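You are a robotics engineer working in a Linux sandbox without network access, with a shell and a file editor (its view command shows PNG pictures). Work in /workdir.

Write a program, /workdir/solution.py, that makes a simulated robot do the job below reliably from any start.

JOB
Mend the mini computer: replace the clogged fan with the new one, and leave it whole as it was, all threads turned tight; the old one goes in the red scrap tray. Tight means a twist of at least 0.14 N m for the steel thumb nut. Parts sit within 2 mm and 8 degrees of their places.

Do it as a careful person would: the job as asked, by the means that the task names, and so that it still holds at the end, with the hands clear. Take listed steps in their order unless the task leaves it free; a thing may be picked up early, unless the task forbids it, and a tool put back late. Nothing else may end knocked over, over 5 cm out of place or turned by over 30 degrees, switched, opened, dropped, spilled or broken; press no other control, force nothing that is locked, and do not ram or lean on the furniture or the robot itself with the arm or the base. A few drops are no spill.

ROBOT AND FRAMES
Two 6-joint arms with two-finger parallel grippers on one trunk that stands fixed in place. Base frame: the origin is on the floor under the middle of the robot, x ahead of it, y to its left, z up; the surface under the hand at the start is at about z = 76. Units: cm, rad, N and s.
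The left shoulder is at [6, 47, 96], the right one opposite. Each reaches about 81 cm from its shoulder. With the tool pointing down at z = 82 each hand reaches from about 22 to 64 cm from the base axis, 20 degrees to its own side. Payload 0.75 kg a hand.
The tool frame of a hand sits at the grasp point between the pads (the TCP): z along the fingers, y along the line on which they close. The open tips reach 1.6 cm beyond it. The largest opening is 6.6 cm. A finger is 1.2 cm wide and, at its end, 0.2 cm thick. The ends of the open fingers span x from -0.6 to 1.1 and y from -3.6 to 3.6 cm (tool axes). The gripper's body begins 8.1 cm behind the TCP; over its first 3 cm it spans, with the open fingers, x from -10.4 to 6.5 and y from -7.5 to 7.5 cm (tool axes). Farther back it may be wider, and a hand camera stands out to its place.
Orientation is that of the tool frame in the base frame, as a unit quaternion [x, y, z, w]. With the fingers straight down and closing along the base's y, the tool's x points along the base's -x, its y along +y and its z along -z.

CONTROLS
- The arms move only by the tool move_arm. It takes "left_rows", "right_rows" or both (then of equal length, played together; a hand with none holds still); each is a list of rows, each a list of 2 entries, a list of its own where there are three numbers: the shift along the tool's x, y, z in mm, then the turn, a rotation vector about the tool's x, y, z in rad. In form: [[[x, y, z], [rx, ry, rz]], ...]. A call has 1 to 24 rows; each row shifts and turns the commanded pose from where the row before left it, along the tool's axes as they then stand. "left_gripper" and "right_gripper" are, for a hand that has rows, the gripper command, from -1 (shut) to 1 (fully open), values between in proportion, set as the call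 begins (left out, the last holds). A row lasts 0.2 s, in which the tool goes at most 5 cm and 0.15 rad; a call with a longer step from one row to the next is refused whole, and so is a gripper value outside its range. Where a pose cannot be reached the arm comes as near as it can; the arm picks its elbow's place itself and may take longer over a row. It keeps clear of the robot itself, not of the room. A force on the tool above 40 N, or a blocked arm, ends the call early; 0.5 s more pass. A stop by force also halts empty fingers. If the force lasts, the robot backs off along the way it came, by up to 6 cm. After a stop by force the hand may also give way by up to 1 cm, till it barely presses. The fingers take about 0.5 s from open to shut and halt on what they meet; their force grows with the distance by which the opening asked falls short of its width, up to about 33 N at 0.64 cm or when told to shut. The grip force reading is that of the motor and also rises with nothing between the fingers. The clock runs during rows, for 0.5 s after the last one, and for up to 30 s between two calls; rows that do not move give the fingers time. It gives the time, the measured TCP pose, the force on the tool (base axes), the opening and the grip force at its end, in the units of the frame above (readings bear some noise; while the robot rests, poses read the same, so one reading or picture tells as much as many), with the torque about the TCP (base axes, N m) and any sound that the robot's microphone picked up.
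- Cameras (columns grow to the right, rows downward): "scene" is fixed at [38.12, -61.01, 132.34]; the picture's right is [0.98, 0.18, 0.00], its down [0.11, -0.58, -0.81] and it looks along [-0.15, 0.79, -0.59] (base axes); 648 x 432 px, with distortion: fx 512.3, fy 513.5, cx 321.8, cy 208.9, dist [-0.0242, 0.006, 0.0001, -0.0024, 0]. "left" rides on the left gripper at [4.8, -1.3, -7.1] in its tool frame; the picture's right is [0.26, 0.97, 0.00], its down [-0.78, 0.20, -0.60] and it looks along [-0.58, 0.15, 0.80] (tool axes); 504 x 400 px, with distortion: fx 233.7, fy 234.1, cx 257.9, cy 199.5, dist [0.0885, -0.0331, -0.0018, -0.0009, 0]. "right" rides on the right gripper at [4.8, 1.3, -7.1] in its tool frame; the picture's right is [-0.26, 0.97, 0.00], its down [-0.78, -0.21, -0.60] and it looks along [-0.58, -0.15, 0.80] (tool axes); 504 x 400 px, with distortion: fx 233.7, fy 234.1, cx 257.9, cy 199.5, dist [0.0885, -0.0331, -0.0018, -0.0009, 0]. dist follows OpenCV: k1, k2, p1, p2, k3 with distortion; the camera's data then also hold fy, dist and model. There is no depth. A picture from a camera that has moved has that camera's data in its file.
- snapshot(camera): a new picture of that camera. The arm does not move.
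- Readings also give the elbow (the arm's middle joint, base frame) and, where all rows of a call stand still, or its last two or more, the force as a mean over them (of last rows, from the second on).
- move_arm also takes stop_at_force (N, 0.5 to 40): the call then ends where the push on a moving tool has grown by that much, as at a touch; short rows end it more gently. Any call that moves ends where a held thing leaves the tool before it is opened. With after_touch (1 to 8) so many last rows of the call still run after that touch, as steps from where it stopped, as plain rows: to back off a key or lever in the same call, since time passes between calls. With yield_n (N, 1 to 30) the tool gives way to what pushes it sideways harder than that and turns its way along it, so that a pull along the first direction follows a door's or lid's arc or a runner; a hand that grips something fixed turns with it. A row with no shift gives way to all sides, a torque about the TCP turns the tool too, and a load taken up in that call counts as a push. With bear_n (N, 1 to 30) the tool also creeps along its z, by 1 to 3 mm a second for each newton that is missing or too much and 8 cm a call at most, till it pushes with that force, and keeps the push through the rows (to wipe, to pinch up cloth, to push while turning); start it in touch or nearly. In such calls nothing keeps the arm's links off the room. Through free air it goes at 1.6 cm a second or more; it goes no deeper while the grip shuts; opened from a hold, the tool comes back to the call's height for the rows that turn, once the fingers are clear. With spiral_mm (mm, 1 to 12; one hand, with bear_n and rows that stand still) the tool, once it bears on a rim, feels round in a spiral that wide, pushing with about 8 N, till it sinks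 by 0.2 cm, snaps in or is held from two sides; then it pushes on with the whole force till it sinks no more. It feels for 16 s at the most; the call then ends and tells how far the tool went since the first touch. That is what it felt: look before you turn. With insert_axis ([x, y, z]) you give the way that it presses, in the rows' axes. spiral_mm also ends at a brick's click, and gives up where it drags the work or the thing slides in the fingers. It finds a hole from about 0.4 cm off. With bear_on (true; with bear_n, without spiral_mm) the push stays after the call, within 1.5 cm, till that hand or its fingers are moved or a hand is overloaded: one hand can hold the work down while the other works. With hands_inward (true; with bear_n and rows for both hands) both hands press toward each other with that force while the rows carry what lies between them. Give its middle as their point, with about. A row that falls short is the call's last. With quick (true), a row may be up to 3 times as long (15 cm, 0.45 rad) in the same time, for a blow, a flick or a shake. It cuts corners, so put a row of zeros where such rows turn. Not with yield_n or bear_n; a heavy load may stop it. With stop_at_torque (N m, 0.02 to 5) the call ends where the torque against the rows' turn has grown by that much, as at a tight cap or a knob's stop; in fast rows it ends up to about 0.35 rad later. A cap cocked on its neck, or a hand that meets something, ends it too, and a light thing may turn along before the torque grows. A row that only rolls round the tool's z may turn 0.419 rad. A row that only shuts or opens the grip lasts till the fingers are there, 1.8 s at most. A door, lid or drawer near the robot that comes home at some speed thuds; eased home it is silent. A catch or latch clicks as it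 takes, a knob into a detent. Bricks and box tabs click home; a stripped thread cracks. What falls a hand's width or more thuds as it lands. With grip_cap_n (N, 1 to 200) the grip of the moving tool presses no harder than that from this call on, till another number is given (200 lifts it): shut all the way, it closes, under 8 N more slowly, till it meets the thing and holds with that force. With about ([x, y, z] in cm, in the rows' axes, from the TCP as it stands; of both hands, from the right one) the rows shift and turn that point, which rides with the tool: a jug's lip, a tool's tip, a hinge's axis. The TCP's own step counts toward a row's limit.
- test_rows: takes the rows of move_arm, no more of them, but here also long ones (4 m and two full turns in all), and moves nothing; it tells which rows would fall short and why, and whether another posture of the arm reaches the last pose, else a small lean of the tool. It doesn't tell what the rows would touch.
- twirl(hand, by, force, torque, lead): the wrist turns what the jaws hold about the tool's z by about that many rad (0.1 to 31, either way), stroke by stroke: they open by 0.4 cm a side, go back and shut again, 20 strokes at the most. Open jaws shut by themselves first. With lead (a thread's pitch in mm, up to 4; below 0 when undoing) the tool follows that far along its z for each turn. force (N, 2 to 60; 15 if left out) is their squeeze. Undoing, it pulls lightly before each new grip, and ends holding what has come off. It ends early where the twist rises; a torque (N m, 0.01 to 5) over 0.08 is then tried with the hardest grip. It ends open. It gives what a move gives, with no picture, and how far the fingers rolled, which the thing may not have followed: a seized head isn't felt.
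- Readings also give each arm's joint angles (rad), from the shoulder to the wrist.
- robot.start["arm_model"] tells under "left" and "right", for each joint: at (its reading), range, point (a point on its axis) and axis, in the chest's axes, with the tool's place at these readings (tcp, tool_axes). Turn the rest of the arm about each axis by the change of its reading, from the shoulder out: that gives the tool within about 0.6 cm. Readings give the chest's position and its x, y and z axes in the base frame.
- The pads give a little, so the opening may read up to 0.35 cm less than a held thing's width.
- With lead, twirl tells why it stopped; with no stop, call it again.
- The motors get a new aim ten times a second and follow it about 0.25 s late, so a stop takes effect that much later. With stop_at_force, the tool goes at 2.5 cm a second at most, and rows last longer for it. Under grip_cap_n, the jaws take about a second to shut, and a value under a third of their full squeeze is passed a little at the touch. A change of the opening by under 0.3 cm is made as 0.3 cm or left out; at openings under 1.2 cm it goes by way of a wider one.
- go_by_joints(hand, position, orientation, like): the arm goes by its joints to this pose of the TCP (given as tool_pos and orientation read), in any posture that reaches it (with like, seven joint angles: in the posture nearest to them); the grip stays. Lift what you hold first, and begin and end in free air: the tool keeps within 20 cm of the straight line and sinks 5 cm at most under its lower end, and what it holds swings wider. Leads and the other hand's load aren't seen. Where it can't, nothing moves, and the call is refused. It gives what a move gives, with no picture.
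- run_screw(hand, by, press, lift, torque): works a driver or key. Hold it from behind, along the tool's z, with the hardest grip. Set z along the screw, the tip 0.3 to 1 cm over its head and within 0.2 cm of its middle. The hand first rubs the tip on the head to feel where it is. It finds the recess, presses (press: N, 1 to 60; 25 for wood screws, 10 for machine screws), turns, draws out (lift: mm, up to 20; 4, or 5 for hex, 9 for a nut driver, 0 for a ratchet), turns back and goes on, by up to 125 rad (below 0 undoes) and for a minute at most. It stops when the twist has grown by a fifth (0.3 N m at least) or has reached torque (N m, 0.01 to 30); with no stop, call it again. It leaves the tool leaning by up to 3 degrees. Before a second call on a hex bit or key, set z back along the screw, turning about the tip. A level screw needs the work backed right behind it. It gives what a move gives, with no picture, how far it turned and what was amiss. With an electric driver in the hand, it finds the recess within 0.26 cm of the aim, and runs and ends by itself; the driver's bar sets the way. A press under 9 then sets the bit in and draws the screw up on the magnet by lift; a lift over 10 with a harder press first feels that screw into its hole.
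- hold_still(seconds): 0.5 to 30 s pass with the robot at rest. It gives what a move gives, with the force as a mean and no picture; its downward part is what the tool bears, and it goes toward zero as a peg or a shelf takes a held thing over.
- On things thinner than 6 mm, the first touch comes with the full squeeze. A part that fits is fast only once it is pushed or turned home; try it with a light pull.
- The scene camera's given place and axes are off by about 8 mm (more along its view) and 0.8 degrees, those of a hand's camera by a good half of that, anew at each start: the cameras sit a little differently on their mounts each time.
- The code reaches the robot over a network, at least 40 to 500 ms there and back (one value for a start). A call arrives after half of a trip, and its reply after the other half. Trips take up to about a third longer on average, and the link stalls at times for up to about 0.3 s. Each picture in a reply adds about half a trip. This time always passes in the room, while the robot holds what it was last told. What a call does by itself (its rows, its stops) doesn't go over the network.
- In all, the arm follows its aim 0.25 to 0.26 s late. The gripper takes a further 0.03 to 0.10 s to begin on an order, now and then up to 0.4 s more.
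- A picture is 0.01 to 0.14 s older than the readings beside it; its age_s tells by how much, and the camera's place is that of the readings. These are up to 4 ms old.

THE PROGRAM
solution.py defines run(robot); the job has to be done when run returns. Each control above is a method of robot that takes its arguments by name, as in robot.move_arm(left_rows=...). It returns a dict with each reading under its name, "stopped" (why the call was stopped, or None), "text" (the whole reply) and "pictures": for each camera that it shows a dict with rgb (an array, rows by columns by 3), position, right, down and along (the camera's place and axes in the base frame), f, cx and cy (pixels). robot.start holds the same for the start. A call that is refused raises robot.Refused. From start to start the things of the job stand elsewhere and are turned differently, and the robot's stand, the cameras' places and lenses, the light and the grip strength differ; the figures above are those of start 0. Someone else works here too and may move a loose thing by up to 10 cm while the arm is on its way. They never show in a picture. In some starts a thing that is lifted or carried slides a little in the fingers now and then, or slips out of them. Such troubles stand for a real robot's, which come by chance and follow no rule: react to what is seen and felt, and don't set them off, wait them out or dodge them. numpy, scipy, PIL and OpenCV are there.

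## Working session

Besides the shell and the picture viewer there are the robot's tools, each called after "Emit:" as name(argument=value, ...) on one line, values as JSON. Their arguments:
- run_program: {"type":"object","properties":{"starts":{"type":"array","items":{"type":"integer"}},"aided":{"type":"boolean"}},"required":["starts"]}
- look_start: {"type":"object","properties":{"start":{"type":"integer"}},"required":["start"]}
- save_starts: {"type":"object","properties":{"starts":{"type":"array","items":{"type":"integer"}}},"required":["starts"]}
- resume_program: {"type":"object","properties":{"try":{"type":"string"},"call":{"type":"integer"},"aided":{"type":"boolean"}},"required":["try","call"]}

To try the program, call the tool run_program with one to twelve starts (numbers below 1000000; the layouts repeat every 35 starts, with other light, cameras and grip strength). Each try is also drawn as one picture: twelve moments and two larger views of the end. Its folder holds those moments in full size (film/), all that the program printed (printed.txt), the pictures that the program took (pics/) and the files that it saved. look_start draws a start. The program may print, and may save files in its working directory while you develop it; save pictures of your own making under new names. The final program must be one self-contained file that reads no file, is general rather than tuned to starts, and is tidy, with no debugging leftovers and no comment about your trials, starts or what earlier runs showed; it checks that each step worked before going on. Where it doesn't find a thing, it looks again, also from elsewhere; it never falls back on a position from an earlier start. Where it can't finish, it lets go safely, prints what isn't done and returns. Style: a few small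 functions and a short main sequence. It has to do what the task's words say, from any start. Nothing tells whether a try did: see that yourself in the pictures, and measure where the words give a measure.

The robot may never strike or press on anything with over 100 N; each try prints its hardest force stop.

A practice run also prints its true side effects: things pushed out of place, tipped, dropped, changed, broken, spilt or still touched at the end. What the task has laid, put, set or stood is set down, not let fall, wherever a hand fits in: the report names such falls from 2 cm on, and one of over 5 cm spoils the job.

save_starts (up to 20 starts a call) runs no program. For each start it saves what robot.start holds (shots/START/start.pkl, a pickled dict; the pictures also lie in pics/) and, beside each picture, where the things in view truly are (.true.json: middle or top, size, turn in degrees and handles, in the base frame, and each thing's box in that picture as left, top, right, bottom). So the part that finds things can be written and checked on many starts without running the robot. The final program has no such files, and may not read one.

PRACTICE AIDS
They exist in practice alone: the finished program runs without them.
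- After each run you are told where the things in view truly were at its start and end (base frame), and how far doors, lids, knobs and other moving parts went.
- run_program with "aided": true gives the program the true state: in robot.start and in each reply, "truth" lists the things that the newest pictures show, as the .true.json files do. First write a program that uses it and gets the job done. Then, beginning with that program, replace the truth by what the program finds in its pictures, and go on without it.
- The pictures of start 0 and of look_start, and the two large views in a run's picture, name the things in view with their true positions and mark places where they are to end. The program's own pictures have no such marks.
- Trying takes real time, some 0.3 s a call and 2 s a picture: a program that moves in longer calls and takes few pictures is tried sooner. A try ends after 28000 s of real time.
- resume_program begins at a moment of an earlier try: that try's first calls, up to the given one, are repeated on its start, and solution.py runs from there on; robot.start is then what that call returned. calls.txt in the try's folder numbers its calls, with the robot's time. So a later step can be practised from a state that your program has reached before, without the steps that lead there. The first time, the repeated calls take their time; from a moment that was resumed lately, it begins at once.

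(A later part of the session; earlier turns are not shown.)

```bash
cd /workdir/dev; cat src/a_geom.py src/b_models.py src/c_picture.py
```

```text
"""Replace the clogged fan of a mini computer, with two soft arms guided by their hand cameras.

Lengths are in cm, angles in rad. A pose is a 4 x 4 matrix; a place is (x, y, yaw) on the table.
"""
import itertools

import cv2
import numpy as np
from scipy.spatial.transform import Rotation

TABLE = 76.0
PI = np.pi


class Trouble(Exception):
    """A step did not work."""


# ---------------------------------------------------------------- geometry

def frame(shift=(0, 0, 0), turn=(0, 0, 0)):
    pose = np.eye(4)
    pose[:3, :3], pose[:3, 3] = cv2.Rodrigues(np.array(turn, float))[0], shift
    return pose


def from_axes(origin, *axes):
    return frame(origin, Rotation.from_matrix(np.transpose(axes)).as_rotvec())


def turn_of(pose):
    return Rotation.from_matrix(pose[:3, :3]).as_rotvec()


def on_table(place, height=0.0, *lean):
    pose = frame([place[0], place[1], TABLE + height], [0, 0, place[2]])
    return pose @ frame(turn=[*lean, 0]) if lean else pose


def place_of(pose):
    return np.array([pose[0, 3], pose[1, 3], np.arctan2(pose[1, 0], pose[0, 0])])


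def raised(pose, by):
    return frame([0, 0, by]) @ pose


def apply(pose, points):
    return np.asarray(points) @ pose[:3, :3].T + pose[:3, 3]


def between(start, end, share):
    turn = frame(turn=share * turn_of(end @ inv(start))) @ frame(turn=turn_of(start))
    return frame(start[:3, 3] + share * (end[:3, 3] - start[:3, 3])) @ turn


def gap(start, end):
    """Distance and angle between two poses."""
    return np.array([norm(end[:3, 3] - start[:3, 3]), norm(turn_of(inv(start) @ end))])


def wrap(angle, period=2 * PI):
    return (angle + period / 2) % period - period / 2


inv, norm = np.linalg.inv, np.linalg.norm


# ---------------------------------------------------------------- edge models
# A row is a point, its tangent (the inside lies to the left), the contrast from outside to inside
# (weights of red, green, blue and of brightness either way) and the direction from which the edge shows.

DARK, LIGHT, ANY = (-.33, -.33, -.33, 0), (.33, .33, .33, 0), (0, 0, 0, 1)
GREY, RED, BLACK, HOLE = (-.7, 0, .7, .7), (1, -.6, -.4, 0), (.3, -1.4, .5, 0), (.4, -.33, -1, .5)
FRONT, BACK = 1, -1


def line(start, end, contrast, side=0, spacing=.3):
    start, way = np.array(start, float), np.subtract(end, start)
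    count, tangent = max(1, round(norm(way) / spacing)), way / norm(way)
    return np.array([[*(start + way * (i + 1) / (count + 1)), *tangent, *contrast, *(side * np.cross(tangent, [0, 0, 1]))]
                     for i in range(count)])


def outline(corners, z, *look, **spacing):
    return np.vstack([line([*a, z], [*b, z], *look, **spacing) for a, b in zip(corners, np.roll(corners, -1, 0))])


def box(half_x, half_y, z, *look, **spacing):
    return outline([(-half_x, -half_y), (half_x, -half_y), (half_x, half_y), (-half_x, half_y)], z, *look, **spacing)


def ring(radius, z, contrast, side=0, count=20):
    return np.array([[radius * cos, radius * sin, z, -sin, cos, 0, *contrast, side * cos, side * sin, 0]
                     for angle in np.arange(count) * 2 * PI / count for cos, sin in [(np.cos(angle), np.sin(angle))]])


def moved(edges, pose):
    return np.c_[apply(pose, edges[:, :3]), edges[:, 3:6] @ pose[:3, :3].T, edges[:, 6:10], edges[:, 10:] @ pose[:3, :3].T]


STUD, STUD_TOP, RIM, LID_TOP, SEAT = 4.8, 4.3, 2.5, 3.3, 1.4
GUIDE = np.vstack([line([2.2, 2.25, 1.7], [-2.2, 2.25, 1.7], LIGHT, FRONT, .2), line([-2, 2.11, 1.7], [2, 2.11, 1.7], LIGHT, BACK, .2)])
LID_FACE = np.vstack([box(6.1, 2.9, .8, GREY, BACK), box(6.1, 2.9, .8, ANY, FRONT)]
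                     + [moved(box(.105, 1.9, .8, DARK, spacing=.5), frame([x, 0, 0])) for x in np.arange(-3.5, 4) * .604])
LID = np.vstack([LID_FACE, box(6.1, 2.9, 0, GREY, FRONT)])
SHUT_CASE = np.vstack([moved(LID_FACE, frame([0, 0, RIM])), box(6.1, 2.9, 0, GREY, FRONT)])
WALLS = np.vstack([box(6.1, 2.9, RIM, GREY, BACK), box(6.1, 2.9, 0, GREY, FRONT), box(5.83, 2.65, RIM, DARK, BACK), box(5.83, 2.65, RIM, ANY, FRONT)])
NEW_FAN = np.vstack([box(2, 2, 1, BLACK, BACK), box(2, 2, 0, BLACK, FRONT), ring(.66, 1.02, LIGHT)])
OLD_FACE = np.vstack([box(2, 2, 1, ANY, FRONT), ring(1.87, 1, DARK), ring(.81, .96, LIGHT)])
OLD_FAN = np.vstack([OLD_FACE, box(2, 2, 1, GREY, BACK), box(2, 2, 0, GREY, FRONT)])
CLOGGED_CASE = np.vstack([WALLS, moved(np.vstack([OLD_FACE, box(2, 2, 1, ANY, BACK)]), frame([0, 0, SEAT]))])
EMPTY_CASE = np.vstack([WALLS, GUIDE, moved(GUIDE, frame(turn=[0, 0, PI]))])
CASE_ENDS = WALLS[np.abs(WALLS[:, 0]) > 3.5]
NUT = np.vstack([ring(1.05, 1.3, GREY, BACK, 32), ring(1.05, 1.3, ANY, FRONT, 32), ring(1.05, .45, ANY, FRONT, 32), ring(.265, 1.3, ANY, 0, 10)])
NUT_RIMS = np.vstack([ring(1.05, 1.3, GREY, 0, 63), ring(1.05, .45, GREY, 0, 63), ring(.62, 0, GREY, 0, 37),
                      ring(.265, 1.3, HOLE, 0, 32), ring(.34, 0, HOLE, 0, 41)])
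NUT_SIDES = np.vstack([line([0, side * radius, middle + side * half], [0, side * radius, middle - side * half], GREY, 0, .1)
                       for side in (1, -1) for radius, middle, half in ((1.05, .875, -.425), (.62, .225, -.225))])
POSTS = np.array([[end * STUD, 0, z] for end in (1, -1) for z in np.arange(1, STUD_TOP, .3)])
TRAY = np.vstack([box(4.25, 5, 2.2, RED, BACK, spacing=.5), box(4.1, 4.85, 0, RED, FRONT, spacing=.5)])


def resting(tip):
    """The pose of a nut that rests on the table, tipped about y: leaning, on its side or upside down."""
    sin, cos = np.sin(tip), np.cos(tip)
    return frame([0, 0, max(1.05 * sin + .425 * abs(cos), .62 * sin + .875 * cos)], [0, tip, 0]) @ frame([0, 0, -.875])


def nut_outline(tip, pose, camera):
    """The edges of a tipped nut that show to a camera, evenly spread in its view."""
    way = apply(inv(pose @ resting(tip)), camera[:3, 3]) - [0, 0, .875]
    way /= norm(way)
    edges = np.vstack([NUT_RIMS, moved(NUT_SIDES, frame(turn=[0, 0, np.arctan2(way[1], way[0])]))])
    edges[:len(NUT_RIMS), 3:6] *= 1 if way[2] > 0 else -1
    x, y, z = (edges[:, None, :3] + np.arange(.1, 2.5, .1)[:, None] * way).T
    edges = edges[~np.any((np.hypot(x, y) < np.where(z > .45, 1.04, .61)) & (np.abs(z - .65) < .645), 0)]
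    return moved(edges[np.diff(np.cumsum(norm(np.cross(edges[:, 3:6], way), axis=1)) // 1.5, prepend=0) > 0], resting(tip))


def finger_outline(opening, sign, length=3.2, corner=.15):
    """Corners of a finger as its hand's camera sees it, in the tool frame."""
    front, back = np.array([.874, .218, 1.6]), np.array([-.106, 0, 1.6])
    front_way, back_way = np.array([.201, .43, -1]), np.array([-.362, .1, -1])
    corners = np.array([front + length * front_way, front + corner * front_way, [.77, 0, 1.6], [0, 0, 1.6],
                        back + corner * back_way, back + length * back_way])
    return (corners + [0, opening / 2, 0]) * [1, sign, 1]


def finger_edges(opening):
    return np.vstack([line(corners[i], corners[i + 1], DARK if sign > 0 else LIGHT, spacing=.2)
                      for sign in (-1, 1) for corners in [finger_outline(opening, sign)] for i in (0, 2, 4)])


def grasp(tip_height, yaw, tilt=0.0, along=.38):
    """The tool's pose in a thing's frame, with the fingertips round its middle."""
    return frame([0, 0, tip_height + .5 * abs(np.sin(tilt))], [0, 0, yaw]) @ frame(turn=[0, PI + tilt, 0]) @ frame([-along, 0, -1.6])


class Thing:
    """Its lie is its height above the table and its lean about its x and y. One that has fallen may lie anyhow.
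    Of a nut, tip and undone tell how far it is tipped over and unscrewed."""

    def __init__(self, name, edges, size, period, tip_height=.16, tilts=(0,), along=.38, seat=None):
        self.name, self.edges, self.size, self.period, self.seat = name, edges, np.array(size), period, seat
        self.tip = self.undone = 0.0
        yaws, length = np.arange(0, 6.2, period or PI / 4), (size[0] - size[1]) / 2
        self.grasps = [grasp(tip_height, yaw, tilt, along) for tilt in tilts for yaw in yaws]
        self.spare_grasps = [frame([end * length, 0, 0]) @ grasp(tip_height, yaw, tilt, along)
                             for end in (0, 1, -1) for tilt in (0, .3, -.3) for yaw in yaws]
        self.lay(None)

    def lay(self, place, height=0.0, fallen=False):
        self.place, self.lie, self.fallen = place, np.array([height, 0, 0]), fallen

    @property
    def pose(self):
        return on_table(self.place, *self.lie)

    def corners(self):
        return np.array(list(itertools.product((-.5, .5), (-.5, .5), (0, 1)))) * self.size

    def distance(self, points):
        """From points to the thing's box."""
        local = apply(inv(self.pose), points) - [0, 0, self.size[2] / 2]
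        return norm(np.maximum(np.abs(local) - self.size / 2, 0), axis=-1)


# ---------------------------------------------------------------- pictures

class Picture:
    """A picture, scaled so that the wooden top reads about (1, 1, 1), and the matching of edge models in it."""

    def __init__(self, shot):
        self.shot = shot
        rgb = cv2.GaussianBlur(shot["rgb"].astype(np.float32), (0, 0), .7)
        red, green, blue = rgb.reshape(-1, 3).T
        wood = (red > 1.1 * blue) & (red < 1.4 * green) & (green > .97 * blue) & (green > 50)
        self.image = rgb / (np.median(rgb.reshape(-1, 3)[wood], 0) if wood.sum() > 500 else np.float32([170, 150, 130]))
        self.hidden = np.pad(np.zeros(np.subtract(rgb.shape[:2], 6), np.uint8), 3, constant_values=1)
        self.camera = from_axes(shot["position"], shot["right"], shot["down"], shot["along"])

    def project(self, points):
        """Pixels of points that are given in the camera's frame."""
        k1, k2, p1, p2, k3 = map(float, self.shot["dist"])
        depth = np.maximum(points[..., 2], .5)
        x, y = np.clip(points[..., 0] / depth, -1.6, 1.6), np.clip(points[..., 1] / depth, -1.6, 1.6)
        r = x * x + y * y
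        gain = 1 + r * (k1 + r * (k2 + r * k3)) + 2 * (p1 * y + p2 * x)
        return np.stack([self.shot["f"] * (x * gain + p2 * r) + self.shot["cx"],
                         self.shot["fy"] * (y * gain + p1 * r) + self.shot["cy"]], -1)

    @staticmethod
    def read(image, pixels):
        return cv2.remap(image, pixels.astype(np.float32), None, cv2.INTER_LINEAR, borderMode=cv2.BORDER_REPLICATE)

    def cover(self, pixels):
        """Leave out the hull of these pixels."""
        hull = cv2.convexHull(np.round(pixels).astype(np.int32))
        cv2.fillConvexPoly(self.hidden, hull, 1)
        cv2.polylines(self.hidden, [hull], True, 1, 8)

    def hide(self, pose, corners):
        points = apply(inv(self.camera) @ pose, corners)
        if points[:, 2].min() > 2:
            self.cover(self.project(points))

    @staticmethod
    def response(edges, change):
        """How well colour changes (..., edge, rgb) agree with the contrast expected at the edges."""
        weights = edges[:, 6:10].astype(np.float32)
        return np.einsum("...ec,ec->...e", change, weights[:, :3]) + weights[:, 3] * np.abs(change @ np.full(3, 1 / 3, np.float32))

    @staticmethod
    def faces(edges, eyes):
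        """Which edges show to cameras at these points of the model's frame."""
        return eyes @ edges[:, 10:].T >= (edges[:, :3] * edges[:, 10:]).sum(1)

    def contrast(self, edges, places, height, width):
        """For many places at once: how well the colours to both sides of the model's edges suit it."""
        view = inv(self.camera)
        cos, sin, zero = np.cos(places[:, 2]), np.sin(places[:, 2]), 0 * places[:, 2]
        turns = view[:3, :3] @ np.array([[cos, -sin, zero], [sin, cos, zero], [zero, zero, zero + 1]]).transpose(2, 0, 1)
        origins = apply(view, np.c_[places[:, :2], zero + TABLE + height])
        outward = width * np.cross(edges[:, 3:6], [0, 0, 1])
        inner, outer = (self.project(np.float32(points) @ np.float32(turns).transpose(0, 2, 1) + np.float32(origins[:, None]))
                        for points in (edges[:, :3] - outward, edges[:, :3] + outward))
        facing = self.faces(edges, -np.einsum("nij,ni->nj", turns, origins))
        seen = facing & (self.read(self.hidden, inner) + self.read(self.hidden, outer) == 0)
        response = self.response(edges, self.read(self.image, inner) - self.read(self.image, outer))
        return (seen * response / (np.abs(response) + .12)).sum(1) / np.maximum(seen.sum(1), .6 * facing.sum(1) + 1)

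    def scan(self, edges, height, middle, span, keep=4):
        """The likeliest distinct places within span (x, y, yaw) of middle, searched from coarse to fine."""
        radius = norm(edges[:, :2], axis=1).max()
        unit = np.array([1, 1, 1 / radius])
        width = min(.6, radius / 4)
        places = middle + np.array(list(itertools.product(*[width * u * np.arange(-(s // (width * u)), s // (width * u) + 1)
                                                            for s, u in zip(span, unit)])))
        for level in range(3):
            some = edges[::max(1, len(edges) // (50 << level))]
            scores = np.concatenate([self.contrast(some, part, height, width) for part in np.array_split(places, len(places) // 4000 + 1)])
            places, width = places[np.argsort(-scores)], width / 2
            if level < 2:
                around = np.array(list(itertools.product(*[(-1, 0, 1) if s else (0,) for s in span]))) * width * unit
                places = np.unique((places[:150, None] + around).reshape(-1, 3).round(4), axis=0)
        best = []
        while len(places) and len(best) < keep:
            best.append(places[0])
            places = places[norm((places - places[0]) / unit, axis=1) > .45]
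        return best

    def find_edges(self, edges, pose, reach):
        """For each edge of a model at a pose (camera frame): its pixel, its normal, the way to the nearest
        suitable edge in the picture, the weight of that find, and whether the edge is in view."""
        pixels = self.project(apply(pose, edges[:, :3]))
        along = self.project(apply(pose, edges[:, :3] + .01 * edges[:, 3:6])) - pixels
        along /= norm(along, axis=1)[:, None] + 1e-12
        normals = along[:, ::-1] * [-1, 1]
        offsets = np.arange(-reach - 1.5, reach + 1.6, .5)
        profile = sum(self.read(self.image, pixels + k * along + offsets[:, None, None] * normals) for k in (-1, 0, 1)) / 3
        slope = np.maximum(self.response(edges, profile[:-2] - profile[2:]), 0)
        peaks = (slope[1:-1] >= slope[:-2]) & (slope[1:-1] > slope[2:])
        offsets, each = offsets[2:-2], np.arange(len(edges))
        best = np.argmax(peaks * np.sqrt(slope[1:-1]) * np.exp(-.5 * (offsets / (.7 * reach + .5)) ** 2)[:, None], 0)
        before, top, after = (slope[best + k, each] for k in range(3))
        ways = offsets[best] + .25 * np.clip((before - after) / np.minimum(before - 2 * top + after, -1e-9), -1, 1)
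        seen = self.faces(edges, inv(pose)[:3, 3]) & (self.read(self.hidden, pixels[None])[0] == 0)
        return pixels, normals, ways, seen * peaks[best, each] * top ** 2 / (top ** 2 + .02 ** 2), seen

    def fit(self, edges, pose_for, start, reach=5):
        """Fit pose_for(x) to the picture, x being of unit variance beforehand. Gives the score, x and its covariance."""
        x, identity = np.array(start, float), np.eye(len(start))
        for reach in np.geomspace(reach, 1.5, 7):
            pose = pose_for(x)
            pixels, normals, ways, weights, seen = self.find_edges(edges, pose, reach)
            slopes = np.array([((self.project(apply(pose_for(x + 1e-4 * unit), edges[:, :3])) - pixels) * normals).sum(1) * 1e4
                               for unit in identity])
            change = 0 * x
            for _ in range(4):
                trust = weights / (1 + ((ways - change @ slopes) / (.3 * reach)) ** 2) ** 2 / 1.5 ** 2
                information = (slopes * trust) @ slopes.T + identity
                change = np.linalg.solve(information, slopes @ (trust * ways) - x)
            x += change
        hits = weights @ np.exp(-.5 * ((ways - change @ slopes) / .7) ** 2)
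        return hits / max(seen.sum(), .4 * self.faces(edges, inv(pose)[:3, 3]).sum() + 1), x, inv(information)
```

```bash
cd /workdir/dev; cat src/d_arm.py src/e_hand.py
```

```text
# ---------------------------------------------------------------- arms

JOINTS = [0, 1, 3, 4, 5, 6]
ENCODER_STEP = 2 * PI / 4096
STIFFNESS = np.array([100, 230, 250, 60, 60, 14.])
BIAS_DOUBT = np.array([.02, .03, .03, .06, .06, .06])
STAND_EDGE = (17.5, 80.5)
STROKE = 5.6
STILL = [[0, 0, 0], [0, 0, 0]]


class Arm:
    """Motion of a soft arm. True angles are readings plus a bias; each joint rests within a band of slack round its aim."""

    def __init__(self, robot, side):
        model, chest = robot.start["arm_model"][side], np.array(robot.start["chest position"])
        self.robot, self.side, self.sign = robot, side, 1 if side == "left" else -1
        self.zero, self.limits, self.axes, self.pivots = (np.array(model[key])[JOINTS] for key in ("at", "range", "axis", "point"))
        self.axes, self.pivots = self.axes / norm(self.axes, axis=1)[:, None], self.pivots + chest
        self.tool, self.shoulder = from_axes(model["tcp"] + chest, *model["tool_axes"]), self.pivots[0, :2]
        self.spin = -np.sign(self.axes[5] @ self.tool[:3, 2])
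        self.bias, self.heard = np.zeros(6), ""
        self.slack = np.array([[0, 3], [-5, 16], [2, 7], [0, 3], [-3, 4], [0, 4]]) / 1000
        self.slack_doubt = np.array([np.diag(pair) ** 2 for pair in [(3, 1), (10, 4), (5, 2), (3, 1), (4, 1.5), (2, 1)]]) / 1e6
        self.note(robot.start)
        self.aim, self.wanted = self.angles.copy(), self.angles.copy()

    def note(self, reply):
        self.heard += str(reply.get("heard", ""))
        if self.side + "_joint angles" in reply:
            self.angles = np.round(np.array(reply[self.side + "_joint angles"])[JOINTS] / ENCODER_STEP) * ENCODER_STEP
            self.opening = reply[self.side + "_grip_width"]
        return reply

    def chain(self, angles):
        """The tool's pose and the Jacobian."""
        pose, axes, pivots = np.eye(4), [], []
        for axis, pivot, angle in zip(self.axes, self.pivots, angles - self.zero):
            axes.append(pose[:3, :3] @ axis)
            pivots.append(apply(pose, pivot))
            turn = frame(pivot, axis * angle)
            turn[:3, 3] -= turn[:3, :3] @ pivot
            pose = pose @ turn
        pose = pose @ self.tool
        return pose, np.vstack([np.cross(axes, pose[:3, 3] - pivots).T, np.transpose(axes)])

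    def forward(self, angles):
        return self.chain(angles)[0]

    @property
    def pose(self):
        return self.forward(self.angles + self.bias)

    def solve(self, goal, seed=None, bend=.25, roll=3.0):
        """Angles that give a pose, with the elbow and the wrist well bent; None if there are none."""
        if norm(apply(goal, [0, 0, -20]) - self.pivots[1]) > 60.6 * np.cos(bend / 2):
            return None
        angles = self.zero.copy() if seed is None else seed.copy()
        for _ in range(50):
            pose, jacobian = self.chain(angles)
            change = np.linalg.solve(jacobian, np.r_[goal[:3, 3] - pose[:3, 3], turn_of(goal @ inv(pose))])
            angles += change * min(1, .4 / (np.abs(change).max() + 1e-12))
            if np.abs(change).max() < 1e-5:
                angles[5] = wrap(angles[5] - self.bias[5]) + self.bias[5]
                read = angles - self.bias
                inside = np.all((read > self.limits[:, 0] + .04) & (read < self.limits[:, 1] - .04))
                return angles if inside and min(read[2], read[4]) > .8 * bend and abs(read[5]) < roll else None
        return None

    def reaches(self, *poses):
        """Whether the arm has these poses with room to spare and the hand clear of the robot's stand."""
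        return all(np.all(norm(np.maximum(middles[:, ::2] - STAND_EDGE, 0), axis=1) > radii + 2.3)
                   and self.solve(pose, bend=.5, roll=2.75) is not None for pose in poses for middles, radii in [self.spheres(pose, 0)])

    def route(self, goal, step=2.5):
        """Joint readings along the straight way to a pose."""
        start = self.angles + self.bias
        end = self.solve(goal)
        if end is None:
            raise Trouble("a pose is out of reach")
        first, last = self.forward(start), self.forward(np.r_[end[:5], start[5]])
        count = int(max(*gap(first, last) / [step, .12], abs(end[5] - start[5]) / .13)) + 1
        angles, route = start, []
        for share in np.arange(1, count + 1) / count:
            angles = self.solve(between(first, last, share) @ frame(turn=[0, 0, self.spin * share * (start[5] - end[5])]), angles, .1)
            if angles is None:
                raise Trouble("the way is out of reach")
            route.append(angles - self.bias)
        return route

    def rows(self, aims):
        poses, rows = [self.forward(aim) for aim in [self.aim, *aims]], []
        for start, end in zip(poses, poses[1:]):
            count = int(max(gap(start, end) / [4.5, .14])) + 1
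            parts = [between(start, end, i / count) for i in range(count + 1)]
            rows += [[(10 * step[:3, 3]).tolist(), turn_of(step).tolist()] for step in (inv(a) @ b for a, b in zip(parts, parts[1:]))]
        return rows

    def send(self, rows, aim, **options):
        """Play rows that end at this aim. Tells whether a stop on torque came; any other stop is trouble."""
        self.aim = aim.copy()
        for first in range(0, len(rows), 24):
            reply = self.note(self.robot.move_arm(**{self.side + "_rows": rows[first:first + 24]}, **options))
            if reply["stopped"] or "out of reach" in reply["text"]:
                self.aim, self.wanted = self.angles.copy(), self.angles.copy()
                self.slack_doubt[:, 0, 0] += .004 ** 2
                if "stop_at_torque" in options and "torque" in str(reply["stopped"]):
                    return True
                raise Trouble(reply["stopped"] or "the arm fell short")
        return False

    def go(self, goal, step=2.5, touching=False):
        """Move straight, leading each joint by its slack, and learn the slack from where the joints come to rest."""
        start, self.wanted = self.angles, self.angles.copy()
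        lead, way, aims = self.aim - start, np.zeros(6), []
        for angles in self.route(goal, step):
            moving = np.abs(angles - self.wanted) > .0009
            way[moving], self.wanted[moving] = np.sign(angles - self.wanted)[moving], angles[moving]
            lead = np.where(way, self.slack[:, 0] + way * self.slack[:, 1], lead)
            aims.append(self.wanted + lead)
        aims += [aims[-1], aims[-1], self.wanted + self.slack[:, 0]]
        self.send(self.rows(aims), aims[-1])
        travel = np.abs(self.angles - start)[:5].max()
        self.slack_doubt += np.diag([.0003 + .01 * travel, .0001 + .003 * travel]) ** 2
        at_edge = (way * (self.angles - start) > .002) | (way * (self.wanted - self.angles) > .002)
        for joint in [] if touching else np.flatnonzero(at_edge):
            edge, doubt = np.array([1, way[joint]]), self.slack_doubt[joint]
            gain = doubt @ edge / (edge @ doubt @ edge + .002 ** 2)
            self.slack[joint] += gain * (aims[-2][joint] - self.angles[joint] - edge @ self.slack[joint])
            self.slack[joint, 1] = max(self.slack[joint, 1], .002)
            self.slack_doubt[joint] -= np.outer(gain, edge @ doubt)

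    def settle(self, goal, within=.15, step=2.5):
        for _ in range(3):
            self.go(goal, step)
            if gap(self.pose, goal)[0] < within:
                return

    def press(self, force):
        """Bear down with about this force (N) at the pose last asked for."""
        aim = self.wanted + self.slack[:, 0] - self.chain(self.wanted)[1][2] * force / 100 / STIFFNESS
        self.send(self.rows([aim, aim]), aim)

    def relax(self):
        self.wanted = self.angles.copy()
        self.press(0)

    def roll(self, by, step=.41, **options):
        """Turn the wrist alone; counterclockwise from above is positive."""
        count, change = int(abs(by) / step) + 1, np.r_[np.zeros(5), self.spin * by]
        self.wanted = self.wanted + change
        return self.send([[[0, 0, 0], [0, 0, -by / count]]] * count + [STILL], self.aim + change, **options)

    def wind_up(self, by):
        """Roll as little as need be to leave the wrist room for a turn."""
        angle = self.spin * self.wanted[5]
        change = np.clip(angle, -STROKE / 2 - min(by, 0), STROKE / 2 - max(by, 0)) - angle
        if change:
            self.roll(change)

    def roll_for(self, goal):
        """The roll that gives the tool a pose's heading."""
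        angles = self.solve(goal)
        return np.inf if angles is None else self.spin * (angles[5] - self.bias[5] - self.wanted[5])

    def grip(self, opening):
        self.send([STILL], self.aim, **{self.side + "_gripper": float(np.clip(opening / 3.3 - 1, -1, 1))})

    def spheres(self, pose, opening):
        """Middles and radii of balls that cover the hand; the first four are the fingers."""
        balls = [(.4, s * (opening / 2 + out), z, r) for s in (-1, 1) for out, z, r in ((.4, -.3, .9), (1.1, -3.5, 1.7))]
        balls += [(0, y, -10, 3) for y in (-5, 0, 5)] + [(0, 0, z, 3.5) for z in (-14, -19)]
        balls = np.array(balls + [(-8.2, 0, -10.2, 2.9), (5.3, -1.3 * self.sign, -8, 1.8)])
        return apply(pose, balls[:, :3]), balls[:, 3]


class Hand(Arm):
    """An arm with its camera, and what it holds."""

    def __init__(self, robot, side):
        super().__init__(robot, side)
        s = self.sign
        self.mount = from_axes([4.8, -1.27 * s, -7.06], [.2562 * s, .9666, 0], [-.7758, .2055 * s, -.5966], [-.5767, .1532 * s, .8025])
        self.bias_doubt, self.looked_at = np.diag(BIAS_DOUBT ** 2), self.angles
        self.load, self.in_hand, self.partner, self.mount_score = None, None, None, 0

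    def snapshot(self):
        """A picture that belongs to the last readings: it is taken again if the arm has crept since."""
        for _ in range(4):
            shot = self.note(self.robot.snapshot(camera=self.side))["pictures"][self.side]
            if norm(apply(self.forward(self.angles), [4.8, -1.27 * self.sign, -7.06]) - shot["position"]) < .25:
                break
            self.note(self.robot.hold_still(seconds=.5))
        picture = Picture(shot)
        picture.camera = self.pose @ self.mount
        return picture

    def calibrate(self):
        """Find how the camera sits on the hand, from the outline of the fingers. The best match so far is kept."""
        mount, doubt, least = self.mount, np.diag([.25, .25, .45, .005, .005, .005]), 1
        for opening, guesses, reach in ((6.6, (-3, -1, 1, 3), 12), (2.2, (0,), 5)):
            self.grip(opening)
            picture, edges = self.snapshot(), finger_edges(self.opening)
            score, x, left = max((picture.fit(edges, lambda x: inv(mount @ frame(*np.split(doubt @ x, 2))), [*guess, 0, 0, 0], reach)
                                  for guess in itertools.product(guesses, repeat=3)), key=lambda fit: fit[0])
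            mount, doubt, least = mount @ frame(*np.split(doubt @ x, 2)), doubt @ np.linalg.cholesky(left), min(least, score)
        if least > max(self.mount_score, .6):
            self.mount, self.mount_score = mount, least

    def view(self, hide_load=True):
        picture = self.snapshot()
        picture.hidden[300:] = 1
        for sign in (-1, 1):
            pixels = picture.project(apply(inv(self.mount), finger_outline(self.opening, sign, 5.5, 0)))
            picture.cover(np.vstack([pixels, pixels[0] + [300 * sign, 0], pixels[0] + [300 * sign, 500], pixels[-1] + [0, 300]]))
        picture.hide(self.partner.pose, [[x * wide, y * wide, z] for z, wide in ((1.6, .8), (-5, 2.8)) for x in (-1, 1) for y in (-1, 1)])
        if self.load and hide_load:
            picture.hide(self.pose @ self.in_hand, self.load.corners())
        return picture

    def look(self, thing, zones=(), hidden=()):
        """Find a thing at its place or in some zones (middle, height, span), leaving out boxes (pose, corners) of others.
        That corrects its place and the joints' bias. Tells whether it was seen."""
        picture = self.view()
        for pose, corners in hidden:
            picture.hide(pose, corners * [.7, .7, 1])
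        known = np.r_[thing.place, thing.lie]
        guesses = [known] + [np.r_[place, thing.lie] for place in
                             picture.scan(thing.edges, thing.lie[0], thing.place, (1.3, 1.3, min(.2, thing.period)), 3)]
        for middle, height, span in zones:
            guesses += [np.r_[place, height, 0, 0] for place in
                        picture.scan(thing.edges, height, np.r_[middle[:2], thing.place[2]], (span, span, thing.period / 2))]
        travel = (np.abs(self.angles - self.looked_at) * [1, 1, 1, 1, 1, .05]).max()
        loose = 1e-4 + thing.fallen * (1 if zones else .4)
        doubt = np.diag(np.r_[np.zeros(6), 1, 1, .1 if thing.period else 1e-4, loose * np.array([.5, .15, .15])] ** 2)
        doubt[:6, :6] = self.bias_doubt + np.eye(6) * (.003 + .02 * travel) ** 2
        spread, fits = np.linalg.cholesky(doubt), []
        for guess, reach in itertools.product(guesses, (4, 9)):
            def state(x, guess=guess):
                return np.split(np.r_[self.bias, guess] + spread @ x, [6, 9])

            def pose_for(x):
                bias, place, lie = state(x)
                return inv(self.forward(self.angles + bias) @ self.mount) @ on_table(place, *lie)

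            score, x, left = picture.fit(thing.edges, pose_for, np.zeros(12), reach)
            fits.append((score - .004 * x @ x - .12 * (norm(guess - known) > 3 or thing.fallen), *state(x), left))
        score, bias, place, lie, left = max(fits, key=lambda fit: fit[0])
        if score > .42:
            self.bias, thing.place, thing.lie, self.looked_at = bias, place, lie, self.angles
            self.bias_doubt = (spread @ left @ spread.T)[:6, :6]
        return score > .42

    def check_load(self):
        """Measure how the held thing sits in the fingers, where it may have slid and swung. Gives its pose."""
        picture, known, spread, best = self.view(hide_load=False), self.in_hand, np.array([.25, .03, .25, .01, .08, .01]), .35
        if abs(self.opening - self.load.size[1] + .12) > .45:
            raise Trouble(f"the {self.load.name} is not in the hand")

        def in_hand(x):
            return frame(known[:3, 3] * [1, 0, 1] + (spread * x)[:3], (spread * x)[3:]) @ frame(turn=turn_of(known))

        for lean, down, along in itertools.product((0, -1.5, 1.5), (0, 1, 2, -1, 3), (0, -1, 1, -2, 2)):
            guess = np.array([along, 0, down, 0, lean, 0])
            score, x, _ = picture.fit(self.load.edges, lambda x: inv(self.mount) @ in_hand(guess + x), np.zeros(6))
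            score -= .003 * norm(guess + x) ** 2 + .06 * guess.any()
            if score > best:
                best, self.in_hand = score, in_hand(guess + x)
            if best > .72:
                break
        return self.pose @ self.in_hand

    def left_behind(self, case, point, rise):
        """Whether a point of the case has stayed down while the hand rose from it."""
        picture, spread, fits = self.view(), np.array([.3, .3, .3, .05, .05, .04]), []
        for hung in (frame(), frame([0, 0, rise]), frame([0, 0, .56 * rise], [0, -rise * point[0] / 52, 0])):
            def pose(x, hung=hung):
                return case.pose @ hung @ frame(*np.split(spread * x, 2))

            score, x, _ = picture.fit(case.edges, lambda x: inv(picture.camera) @ pose(x), np.zeros(6), 6)
            fits.append((score - .004 * x @ x, apply(pose(x), point)[2] - TABLE - point[2]))
        score, risen = max(fits)
        return score > .4 and risen < rise / 2
```

```bash
cd /workdir/dev; cat src/f_table.py src/g_bench.py
```

```text
class Top:
    """A map of where the table top is bare."""

    CELL, CORNER = .25, np.array([18, -48])

    def __init__(self):
        self.cells = np.dstack([*(np.indices((220, 384)) * self.CELL + self.CORNER[:, None, None]), np.full((220, 384), TABLE)])
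        self.bare = np.zeros((220, 384), bool)

    def survey(self, picture, reach, things):
        """Enter what a picture shows within reach of its camera, leaving out what these things hide."""
        for thing in things:
            picture.hide(thing.pose, thing.corners())
        points = apply(inv(picture.camera), self.cells)
        pixels = picture.project(points)
        red, _, blue = picture.image.transpose(2, 0, 1)
        level = picture.image.mean(2) + .01
        step = cv2.morphologyEx(np.log(level), cv2.MORPH_GRADIENT, np.ones((3, 3)))
        wooden = (blue < 1.12 * level) & (red < 1.2 * level) | (picture.shot["rgb"][..., 0] > 245)
        plain = (wooden & (level > .22) & (step < .14)).astype(np.uint8)
        plain = picture.read(cv2.erode(plain, np.ones((3, 3))), pixels) > 0
        seen = (picture.read(picture.hidden, pixels) == 0) & (points[..., 2] > 1) & (norm(points, axis=2) < reach)
        seen = cv2.erode(seen.astype(np.uint8), np.ones((3, 3))) > 0
        self.bare[seen] = plain[seen]

    def greyness(self, picture, things):
        """By how much each cell of the bare top is greyer than all round it, as a stray nut makes it."""
        for thing in things:
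            picture.hide(thing.pose, thing.corners())
        points = apply(inv(picture.camera), self.cells + [0, 0, 1.4])
        pixels = picture.project(points)
        red, _, blue = picture.image.transpose(2, 0, 1)
        grey = cv2.GaussianBlur(picture.read((blue - red) / (picture.image.mean(2) + .1), pixels), (0, 0), 1)
        around = cv2.dilate(grey, cv2.circle(np.zeros((15, 15), np.uint8), (7, 7), 7, 1))
        bare = cv2.morphologyEx(self.bare.astype(np.uint8), cv2.MORPH_CLOSE, np.ones((13, 13)))
        return (grey - around) * bare * (picture.read(picture.hidden, pixels) == 0) * (points[..., 2] > 1) * (norm(points, axis=2) < 34)

    def distance(self, thing):
        return thing.distance(self.cells + [0, 0, thing.lie[0]])

    def clear(self, thing, margin=1.2):
        self.bare |= self.distance(thing) < margin

    def room(self, points, things, lifted):
        """How far points are from anything or the top's edge, counting these things in and the lifted one out."""
        bare = self.bare | (lifted.place is not None and self.distance(lifted) < 1.2)
        beside = np.zeros_like(bare)
        for thing in things:
            bare &= self.distance(thing) > .1
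            beside |= self.distance(thing) < 4
        parts = cv2.connectedComponents(np.pad(bare[1:-1, 1:-1], 1).astype(np.uint8), connectivity=4)[1]
        top = parts == np.bincount(parts[beside & (parts > 0)], minlength=2)[1:].argmax() + 1
        room = cv2.distanceTransform(top.astype(np.uint8), cv2.DIST_L2, 5) * self.CELL
        return Picture.read(room, (points[..., 1::-1] - self.CORNER[::-1]) / self.CELL)


# ---------------------------------------------------------------- finding and moving things

class Bench:
    """The hands, the things and the ways to find, take and put them. A part that is on the case or in a hand has no place."""

    def __init__(self, robot):
        self.robot, self.top = robot, Top()
        self.hands = [Hand(robot, side) for side in ("left", "right")]
        self.hands[0].partner, self.hands[1].partner = self.hands[::-1]
        tilts = (0, .25, -.25, .5, -.5)
        self.case = Thing("case", SHUT_CASE, (12.2, 5.8, 4.6), PI, 1.2, tilts)
        self.lid = Thing("lid", LID, (12.2, 5.8, .8), PI)
        self.nuts = [Thing("nut", NUT, (2.1, 2.1, 1.3), 0, along=.15, seat=[end * STUD, 0, LID_TOP]) for end in (1, -1)]
        self.old_fan = Thing("old fan", OLD_FAN, (4, 4, 1), PI / 2, tilts=tilts, seat=[0, 0, SEAT])
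        self.new_fan = Thing("new fan", NEW_FAN, (4, 4, 1), PI / 2, tilts=tilts)
        self.tray = Thing("tray", TRAY, (8.5, 10, 2.2), PI)
        self.worker, self.home = None, None

    def others(self, *but):
        things = [self.case, self.lid, *self.nuts, self.old_fan, self.new_fan, self.tray]
        return [thing for thing in things if thing.place is not None and thing not in but]

    def nearest_hand(self, thing):
        return min(self.hands, key=lambda hand: norm(thing.place[:2] - hand.shoulder))

    def travel(self, hand, goal):
        """Go to a pose: straight if it is all but above or below, else up, across and down."""
        start = hand.pose
        if norm((goal - start)[:2, 3]) > .8 or gap(start, goal)[1] > .2:
            lowest = [[0, 0, 1.6]] if hand.load is None else apply(hand.in_hand, hand.load.corners())
            way = np.linspace(start[:3, 3], goal[:3, 3], 20) * [1, 1, 0] + [0, 0, TABLE]
            near_case = self.case.place is not None and self.case.distance(way).min() < 8
            floor = TABLE + (1 if hand.load is self.case else 6 if near_case else 3.5)
            for pose in (start, goal):
                rise = floor - apply(pose, lowest)[:, 2].min()
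                if rise > .2:
                    hand.settle(raised(pose, rise), .4)
        hand.go(goal, 2.5 if gap(hand.pose, goal)[0] > 5 else .7)

    def rest(self, hand):
        goal = on_table((25, 33 * hand.sign, 0), 18) @ grasp(0, 0)
        if gap(hand.pose, goal)[0] > 4:
            self.travel(hand, goal)

    def use(self, hand):
        self.rest(hand.partner)
        return hand

    def overlook(self, hand, place, height):
        """Take the hand to three views of a place, one after another."""
        way = place[:2] - hand.shoulder
        middle = hand.shoulder + way * min(1, 51 / norm(way))
        for turn in (0, 2.1, -2.1):
            yaw = np.arctan2(way[1], way[0]) + turn
            self.travel(hand, on_table((*middle, yaw), height) @ grasp(0, 0) @ frame([3, 0, 0]))
            yield

    def spot(self, thing, picture):
        """Search the whole top for a thing in a picture of the scene camera."""
        spread = np.array([1, 1, 1.5, .02, .02, .1])
        for other in self.others(thing):
            picture.hide(other.pose, other.corners() * [.6, .6, 1])
        middle = np.array([43, 0, 0 if thing.place is None else thing.place[2]])
        score, place = max(((picture.fit(thing.edges, lambda x: inv(picture.camera) @ on_table(place) @ frame(*np.split(spread * x, 2)),
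                                         np.zeros(6), 3)[0] + picture.contrast(thing.edges, place[None], 0, .2)[0], place)
                            for place in picture.scan(thing.edges, 0, middle, (24, 40, thing.period / 2))), key=lambda fit: fit[0])
        if score > .8:
            thing.lay(place)
        return score > .8

    def scene(self):
        for hand in self.hands:
            self.rest(hand)
        return Picture(self.robot.snapshot(camera="scene")["pictures"]["scene"])

    def find(self, hand, thing):
        """See a thing from where the hand is, else from higher up and other sides, else with the scene camera."""
        zones, others = [(thing.place, thing.lie[0], 14)], self.others(thing)
        if thing.fallen:
            zones = [(thing.place, 0, 16)] + [(self.case.place, height, 7) for height in (SEAT, RIM, LID_TOP) if thing is not self.case]
            others = [other for other in others if other not in (self.case, self.tray)]
        hidden = [(other.pose, other.corners()) for other in others]
        hidden += [(self.case.pose @ frame(nut.seat), nut.corners()) for nut in self.nuts if thing in self.nuts and nut.place is None]
        if hand.look(thing, zones, hidden):
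            return
        if hand.load is None:
            for _ in self.overlook(hand, thing.place, 14):
                if hand.look(thing, zones, hidden):
                    return
            self.spot(thing, self.scene())
        raise Trouble(f"the {thing.name} is not where it was")

    def align(self, hand, thing, pose, within=.12):
        """Bring the tool to a pose given in a thing's frame, looking at the thing after each move."""
        for _ in range(5):
            self.travel(hand, thing.pose @ pose)
            if not hand.look(thing):
                raise Trouble(f"the {thing.name} is out of sight")
            miss = (thing.pose @ pose - hand.pose)[:3, 3]
            if norm(miss * [1, 1, .5]) < within:
                return

    def approach(self, hand, thing, pose, above, higher=4):
        """Come over a thing, find it and stop a little above a pose given in its frame."""
        self.travel(hand, raised(thing.pose @ pose, above + higher))
        self.find(hand, thing)
        self.align(hand, thing, raised(pose, above), .2)

    def clearance(self, hand, pose, opening, *but):
        """The least gap between the hand and the things, or what may lie low on the table."""
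        middles, radii = hand.spheres(pose, opening)
        return min([(middles[4:, 2] - radii[4:]).min() - TABLE - 2.4] + [(thing.distance(middles) - radii).min() for thing in self.others(*but)])

    def effort(self, hand, pose, thing, *but):
        """How awkward it is to hold a thing at a pose: tilted, cramped, or with the hand's bulk toward the back of the desk."""
        clearance = self.clearance(hand, pose, thing.size[1] + 1, thing, *but)
        if clearance < .3 - thing.fallen or not hand.reaches(pose, raised(pose, 6)):
            return np.inf
        return 6 * norm(pose[:2, 2]) + 4 * max(0, 1.5 - clearance) - pose[0, 0]

    def room(self, thing, places):
        """How much more room than it needs a thing has at each place, with the fingers at its sides."""
        half = thing.size[:2] / 2
        spots = [complex(x, y) for x, y in itertools.product(*(np.linspace(-h, h, int(1.4 * h) + 2) for h in half))]
        spots = np.r_[spots, (half[1] + 1) * 1j ** np.arange(4)][:, None] * np.exp(1j * places[:, 2]) + places[:, :2] @ [1, 1j]
        return self.top.room(np.dstack([spots.real, spots.imag]), self.others(thing), thing).min(0) - .8

    def free_places(self, thing, cost):
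        """The places where a thing has room, and their costs, which favour the roomy ones."""
        places = np.array(list(itertools.product(range(24, 58), range(-36, 37), np.arange(12) * PI / 6)), float)
        room = self.room(thing, places)
        return places[room > 0], (cost(places) - 3 * np.minimum(room, 2.5))[room > 0]

    def best_place(self, hand, thing, hold, places, costs, height=0.0, receiver=None):
        """The least cost, and its place, among the places that a hand reaches with a given hold on a thing,
        and from where the receiver, if there is one, can take it."""
        wrist = apply(hold, [0, 0, -20])
        radii = np.abs((places[:, :2] - hand.shoulder) @ [1, 1j] + complex(*wrist[:2]) * np.exp(1j * places[:, 2]))
        order, best = [i for i in np.argsort(costs) if 24 < radii[i] < 57.5], (np.inf, None)
        for i in [order[rank] for rank in np.unique(np.geomspace(1, 9999, 150).astype(int) - 1) if rank < len(order)]:
            if costs[i] - 1 < best[0]:
                pose = on_table(places[i], height)
                cost = costs[i] + self.effort(hand, pose @ hold, thing, *[self.tray] * (height > 0))
                if receiver and cost < best[0]:
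                    cost += min(self.effort(receiver, pose @ other, thing) for other in thing.grasps) + 1
                best = min(best, (cost, places[i]), key=lambda option: option[0])
        return best

    def choose(self, thing, cost, holds=None):
        """The hand and the grasp for taking a thing; cost(hand, grasp) tells what comes of each."""
        under = [other for other in self.others(thing) if other.distance(thing.pose[:3, 3]) < .1]
        in_way = np.vstack([apply(self.case.pose, POSTS)] + [apply(other.pose, other.edges[:, :3]) for other in under])
        options = [(np.inf, None, None)]
        for hand, hold in itertools.product(self.hands, holds or thing.grasps):
            effort = self.effort(hand, thing.pose @ hold, thing, *under)
            if effort < np.inf:
                fingers = [[.4, side * (thing.size[1] / 2 + .8 + .4 * up), 1.2 - up] for side in (-1, 1) for up in (0, 1, 2)]
                cramped = max(0, 1.5 - norm(apply(thing.pose @ hold, fingers)[:, None] - in_way, axis=2).min()) if under else 0
                options.append((effort + 10 * cramped + cost(hand, hold), hand, hold))
        return min(options, key=lambda option: option[0])[1:]

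    def close_on(self, hand, thing, pose):
        """Shut the fingers on a thing that is at a pose."""
        hand.grip(0)
        if abs(hand.opening - thing.size[1] + .12) > .35:
            raise Trouble(f"the fingers missed the {thing.name}")
        hand.in_hand = inv(hand.pose) @ pose
        hand.in_hand[1, 3] = 0
        if thing.place is not None and not thing.fallen:
            self.top.clear(thing)
        hand.load = thing
        thing.lay(None)

    def take(self, hand, thing, hold):
        self.use(hand).grip(thing.size[1] + 1.5)
        self.approach(hand, thing, hold, thing.size[2] + .6 - apply(hold, [0, 0, 1.6])[2])
        self.align(hand, thing, hold, .17)
        self.close_on(hand, thing, thing.pose)

    def release(self, hand, rise):
        thing, hand.load = hand.load, None
        hand.relax()
        hand.grip(thing.size[1] + .8)
        hand.settle(raised(hand.pose, rise), .5, 1)

    def set_down(self, hand, place, height=0.0):
        thing = hand.load
        if not thing.tip:
            hand.check_load()
        self.travel(hand, on_table(place, height + .6) @ inv(hand.in_hand))
        hand.go(on_table(place, height - .25) @ inv(hand.in_hand), .3, touching=True)
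        thing.lay(place_of(hand.pose @ hand.in_hand), height)
        self.release(hand, thing.size[2] + 2.5)
        if not (thing.tip or hand.look(thing)):
            thing.fallen = True
            raise Trouble(f"the {thing.name} is not where it was put")

    def park(self, hand, cost, receiver=None):
        """Set the held thing down at the free place that costs least, after a look that it is still free."""
        thing = hand.load
        for _ in range(4):
            _, place = self.best_place(hand, thing, inv(hand.in_hand), *self.free_places(thing, cost), receiver=receiver)
            if place is None:
                break
            self.travel(hand, on_table(place, 3.6) @ inv(hand.in_hand))
            self.top.survey(hand.view(), 24, self.others())
            if self.room(thing, place[None])[0] > -.4:
                return self.set_down(hand, place)
        raise Trouble(f"there is no room for the {thing.name}")

    def put_aside(self, hand):
        """Park the held thing near the case, in easy reach, away from the front edge, and so that room is left for the lid."""
        wanted, _ = self.free_places(self.lid, lambda places: 0)
        wanted = wanted[(norm(wanted[:, :2] - hand.shoulder, axis=1) < 56) & (self.lid.place is None and hand.load in self.nuts)]

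        def cost(places):
            in_way = sum(norm(places[:, :2] - place[:2], axis=1) < 7 for place in wanted) / max(len(wanted), 1)
            far, near_edge = np.maximum([norm(places[:, :2] - hand.shoulder, axis=1) - 52, 36 - places[:, 0]], 0)
            return norm(places[:, :2] - self.case.place[:2], axis=1) + 1.5 * far + .6 * near_edge + 40 * in_way ** 3

        self.park(hand, cost)

    def pass_on(self, thing, receiver):
        """Move a thing to where the receiver takes it more easily; with the receiver itself, if it can."""
        origin = self.case.place if thing.place is None else thing.place

        def cost(places):
            return 2 * np.maximum(norm(places[:, :2] - receiver.shoulder, axis=1) - 54, 0) + .3 * norm(places[:, :2] - origin[:2], axis=1)

        hand = next((hand for hand in self.hands if hand.load is thing), None)
        if hand is None:
            places, costs = self.free_places(thing, cost)
            hand, hold = self.choose(thing, lambda hand, hold: self.best_place(hand, thing, hold, places, costs)[0] + 30 * (hand is not receiver))
            if hand is None:
                raise Trouble(f"the {thing.name} is out of reach")
            self.take(hand, thing, hold)
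        self.park(hand, cost, receiver)
```

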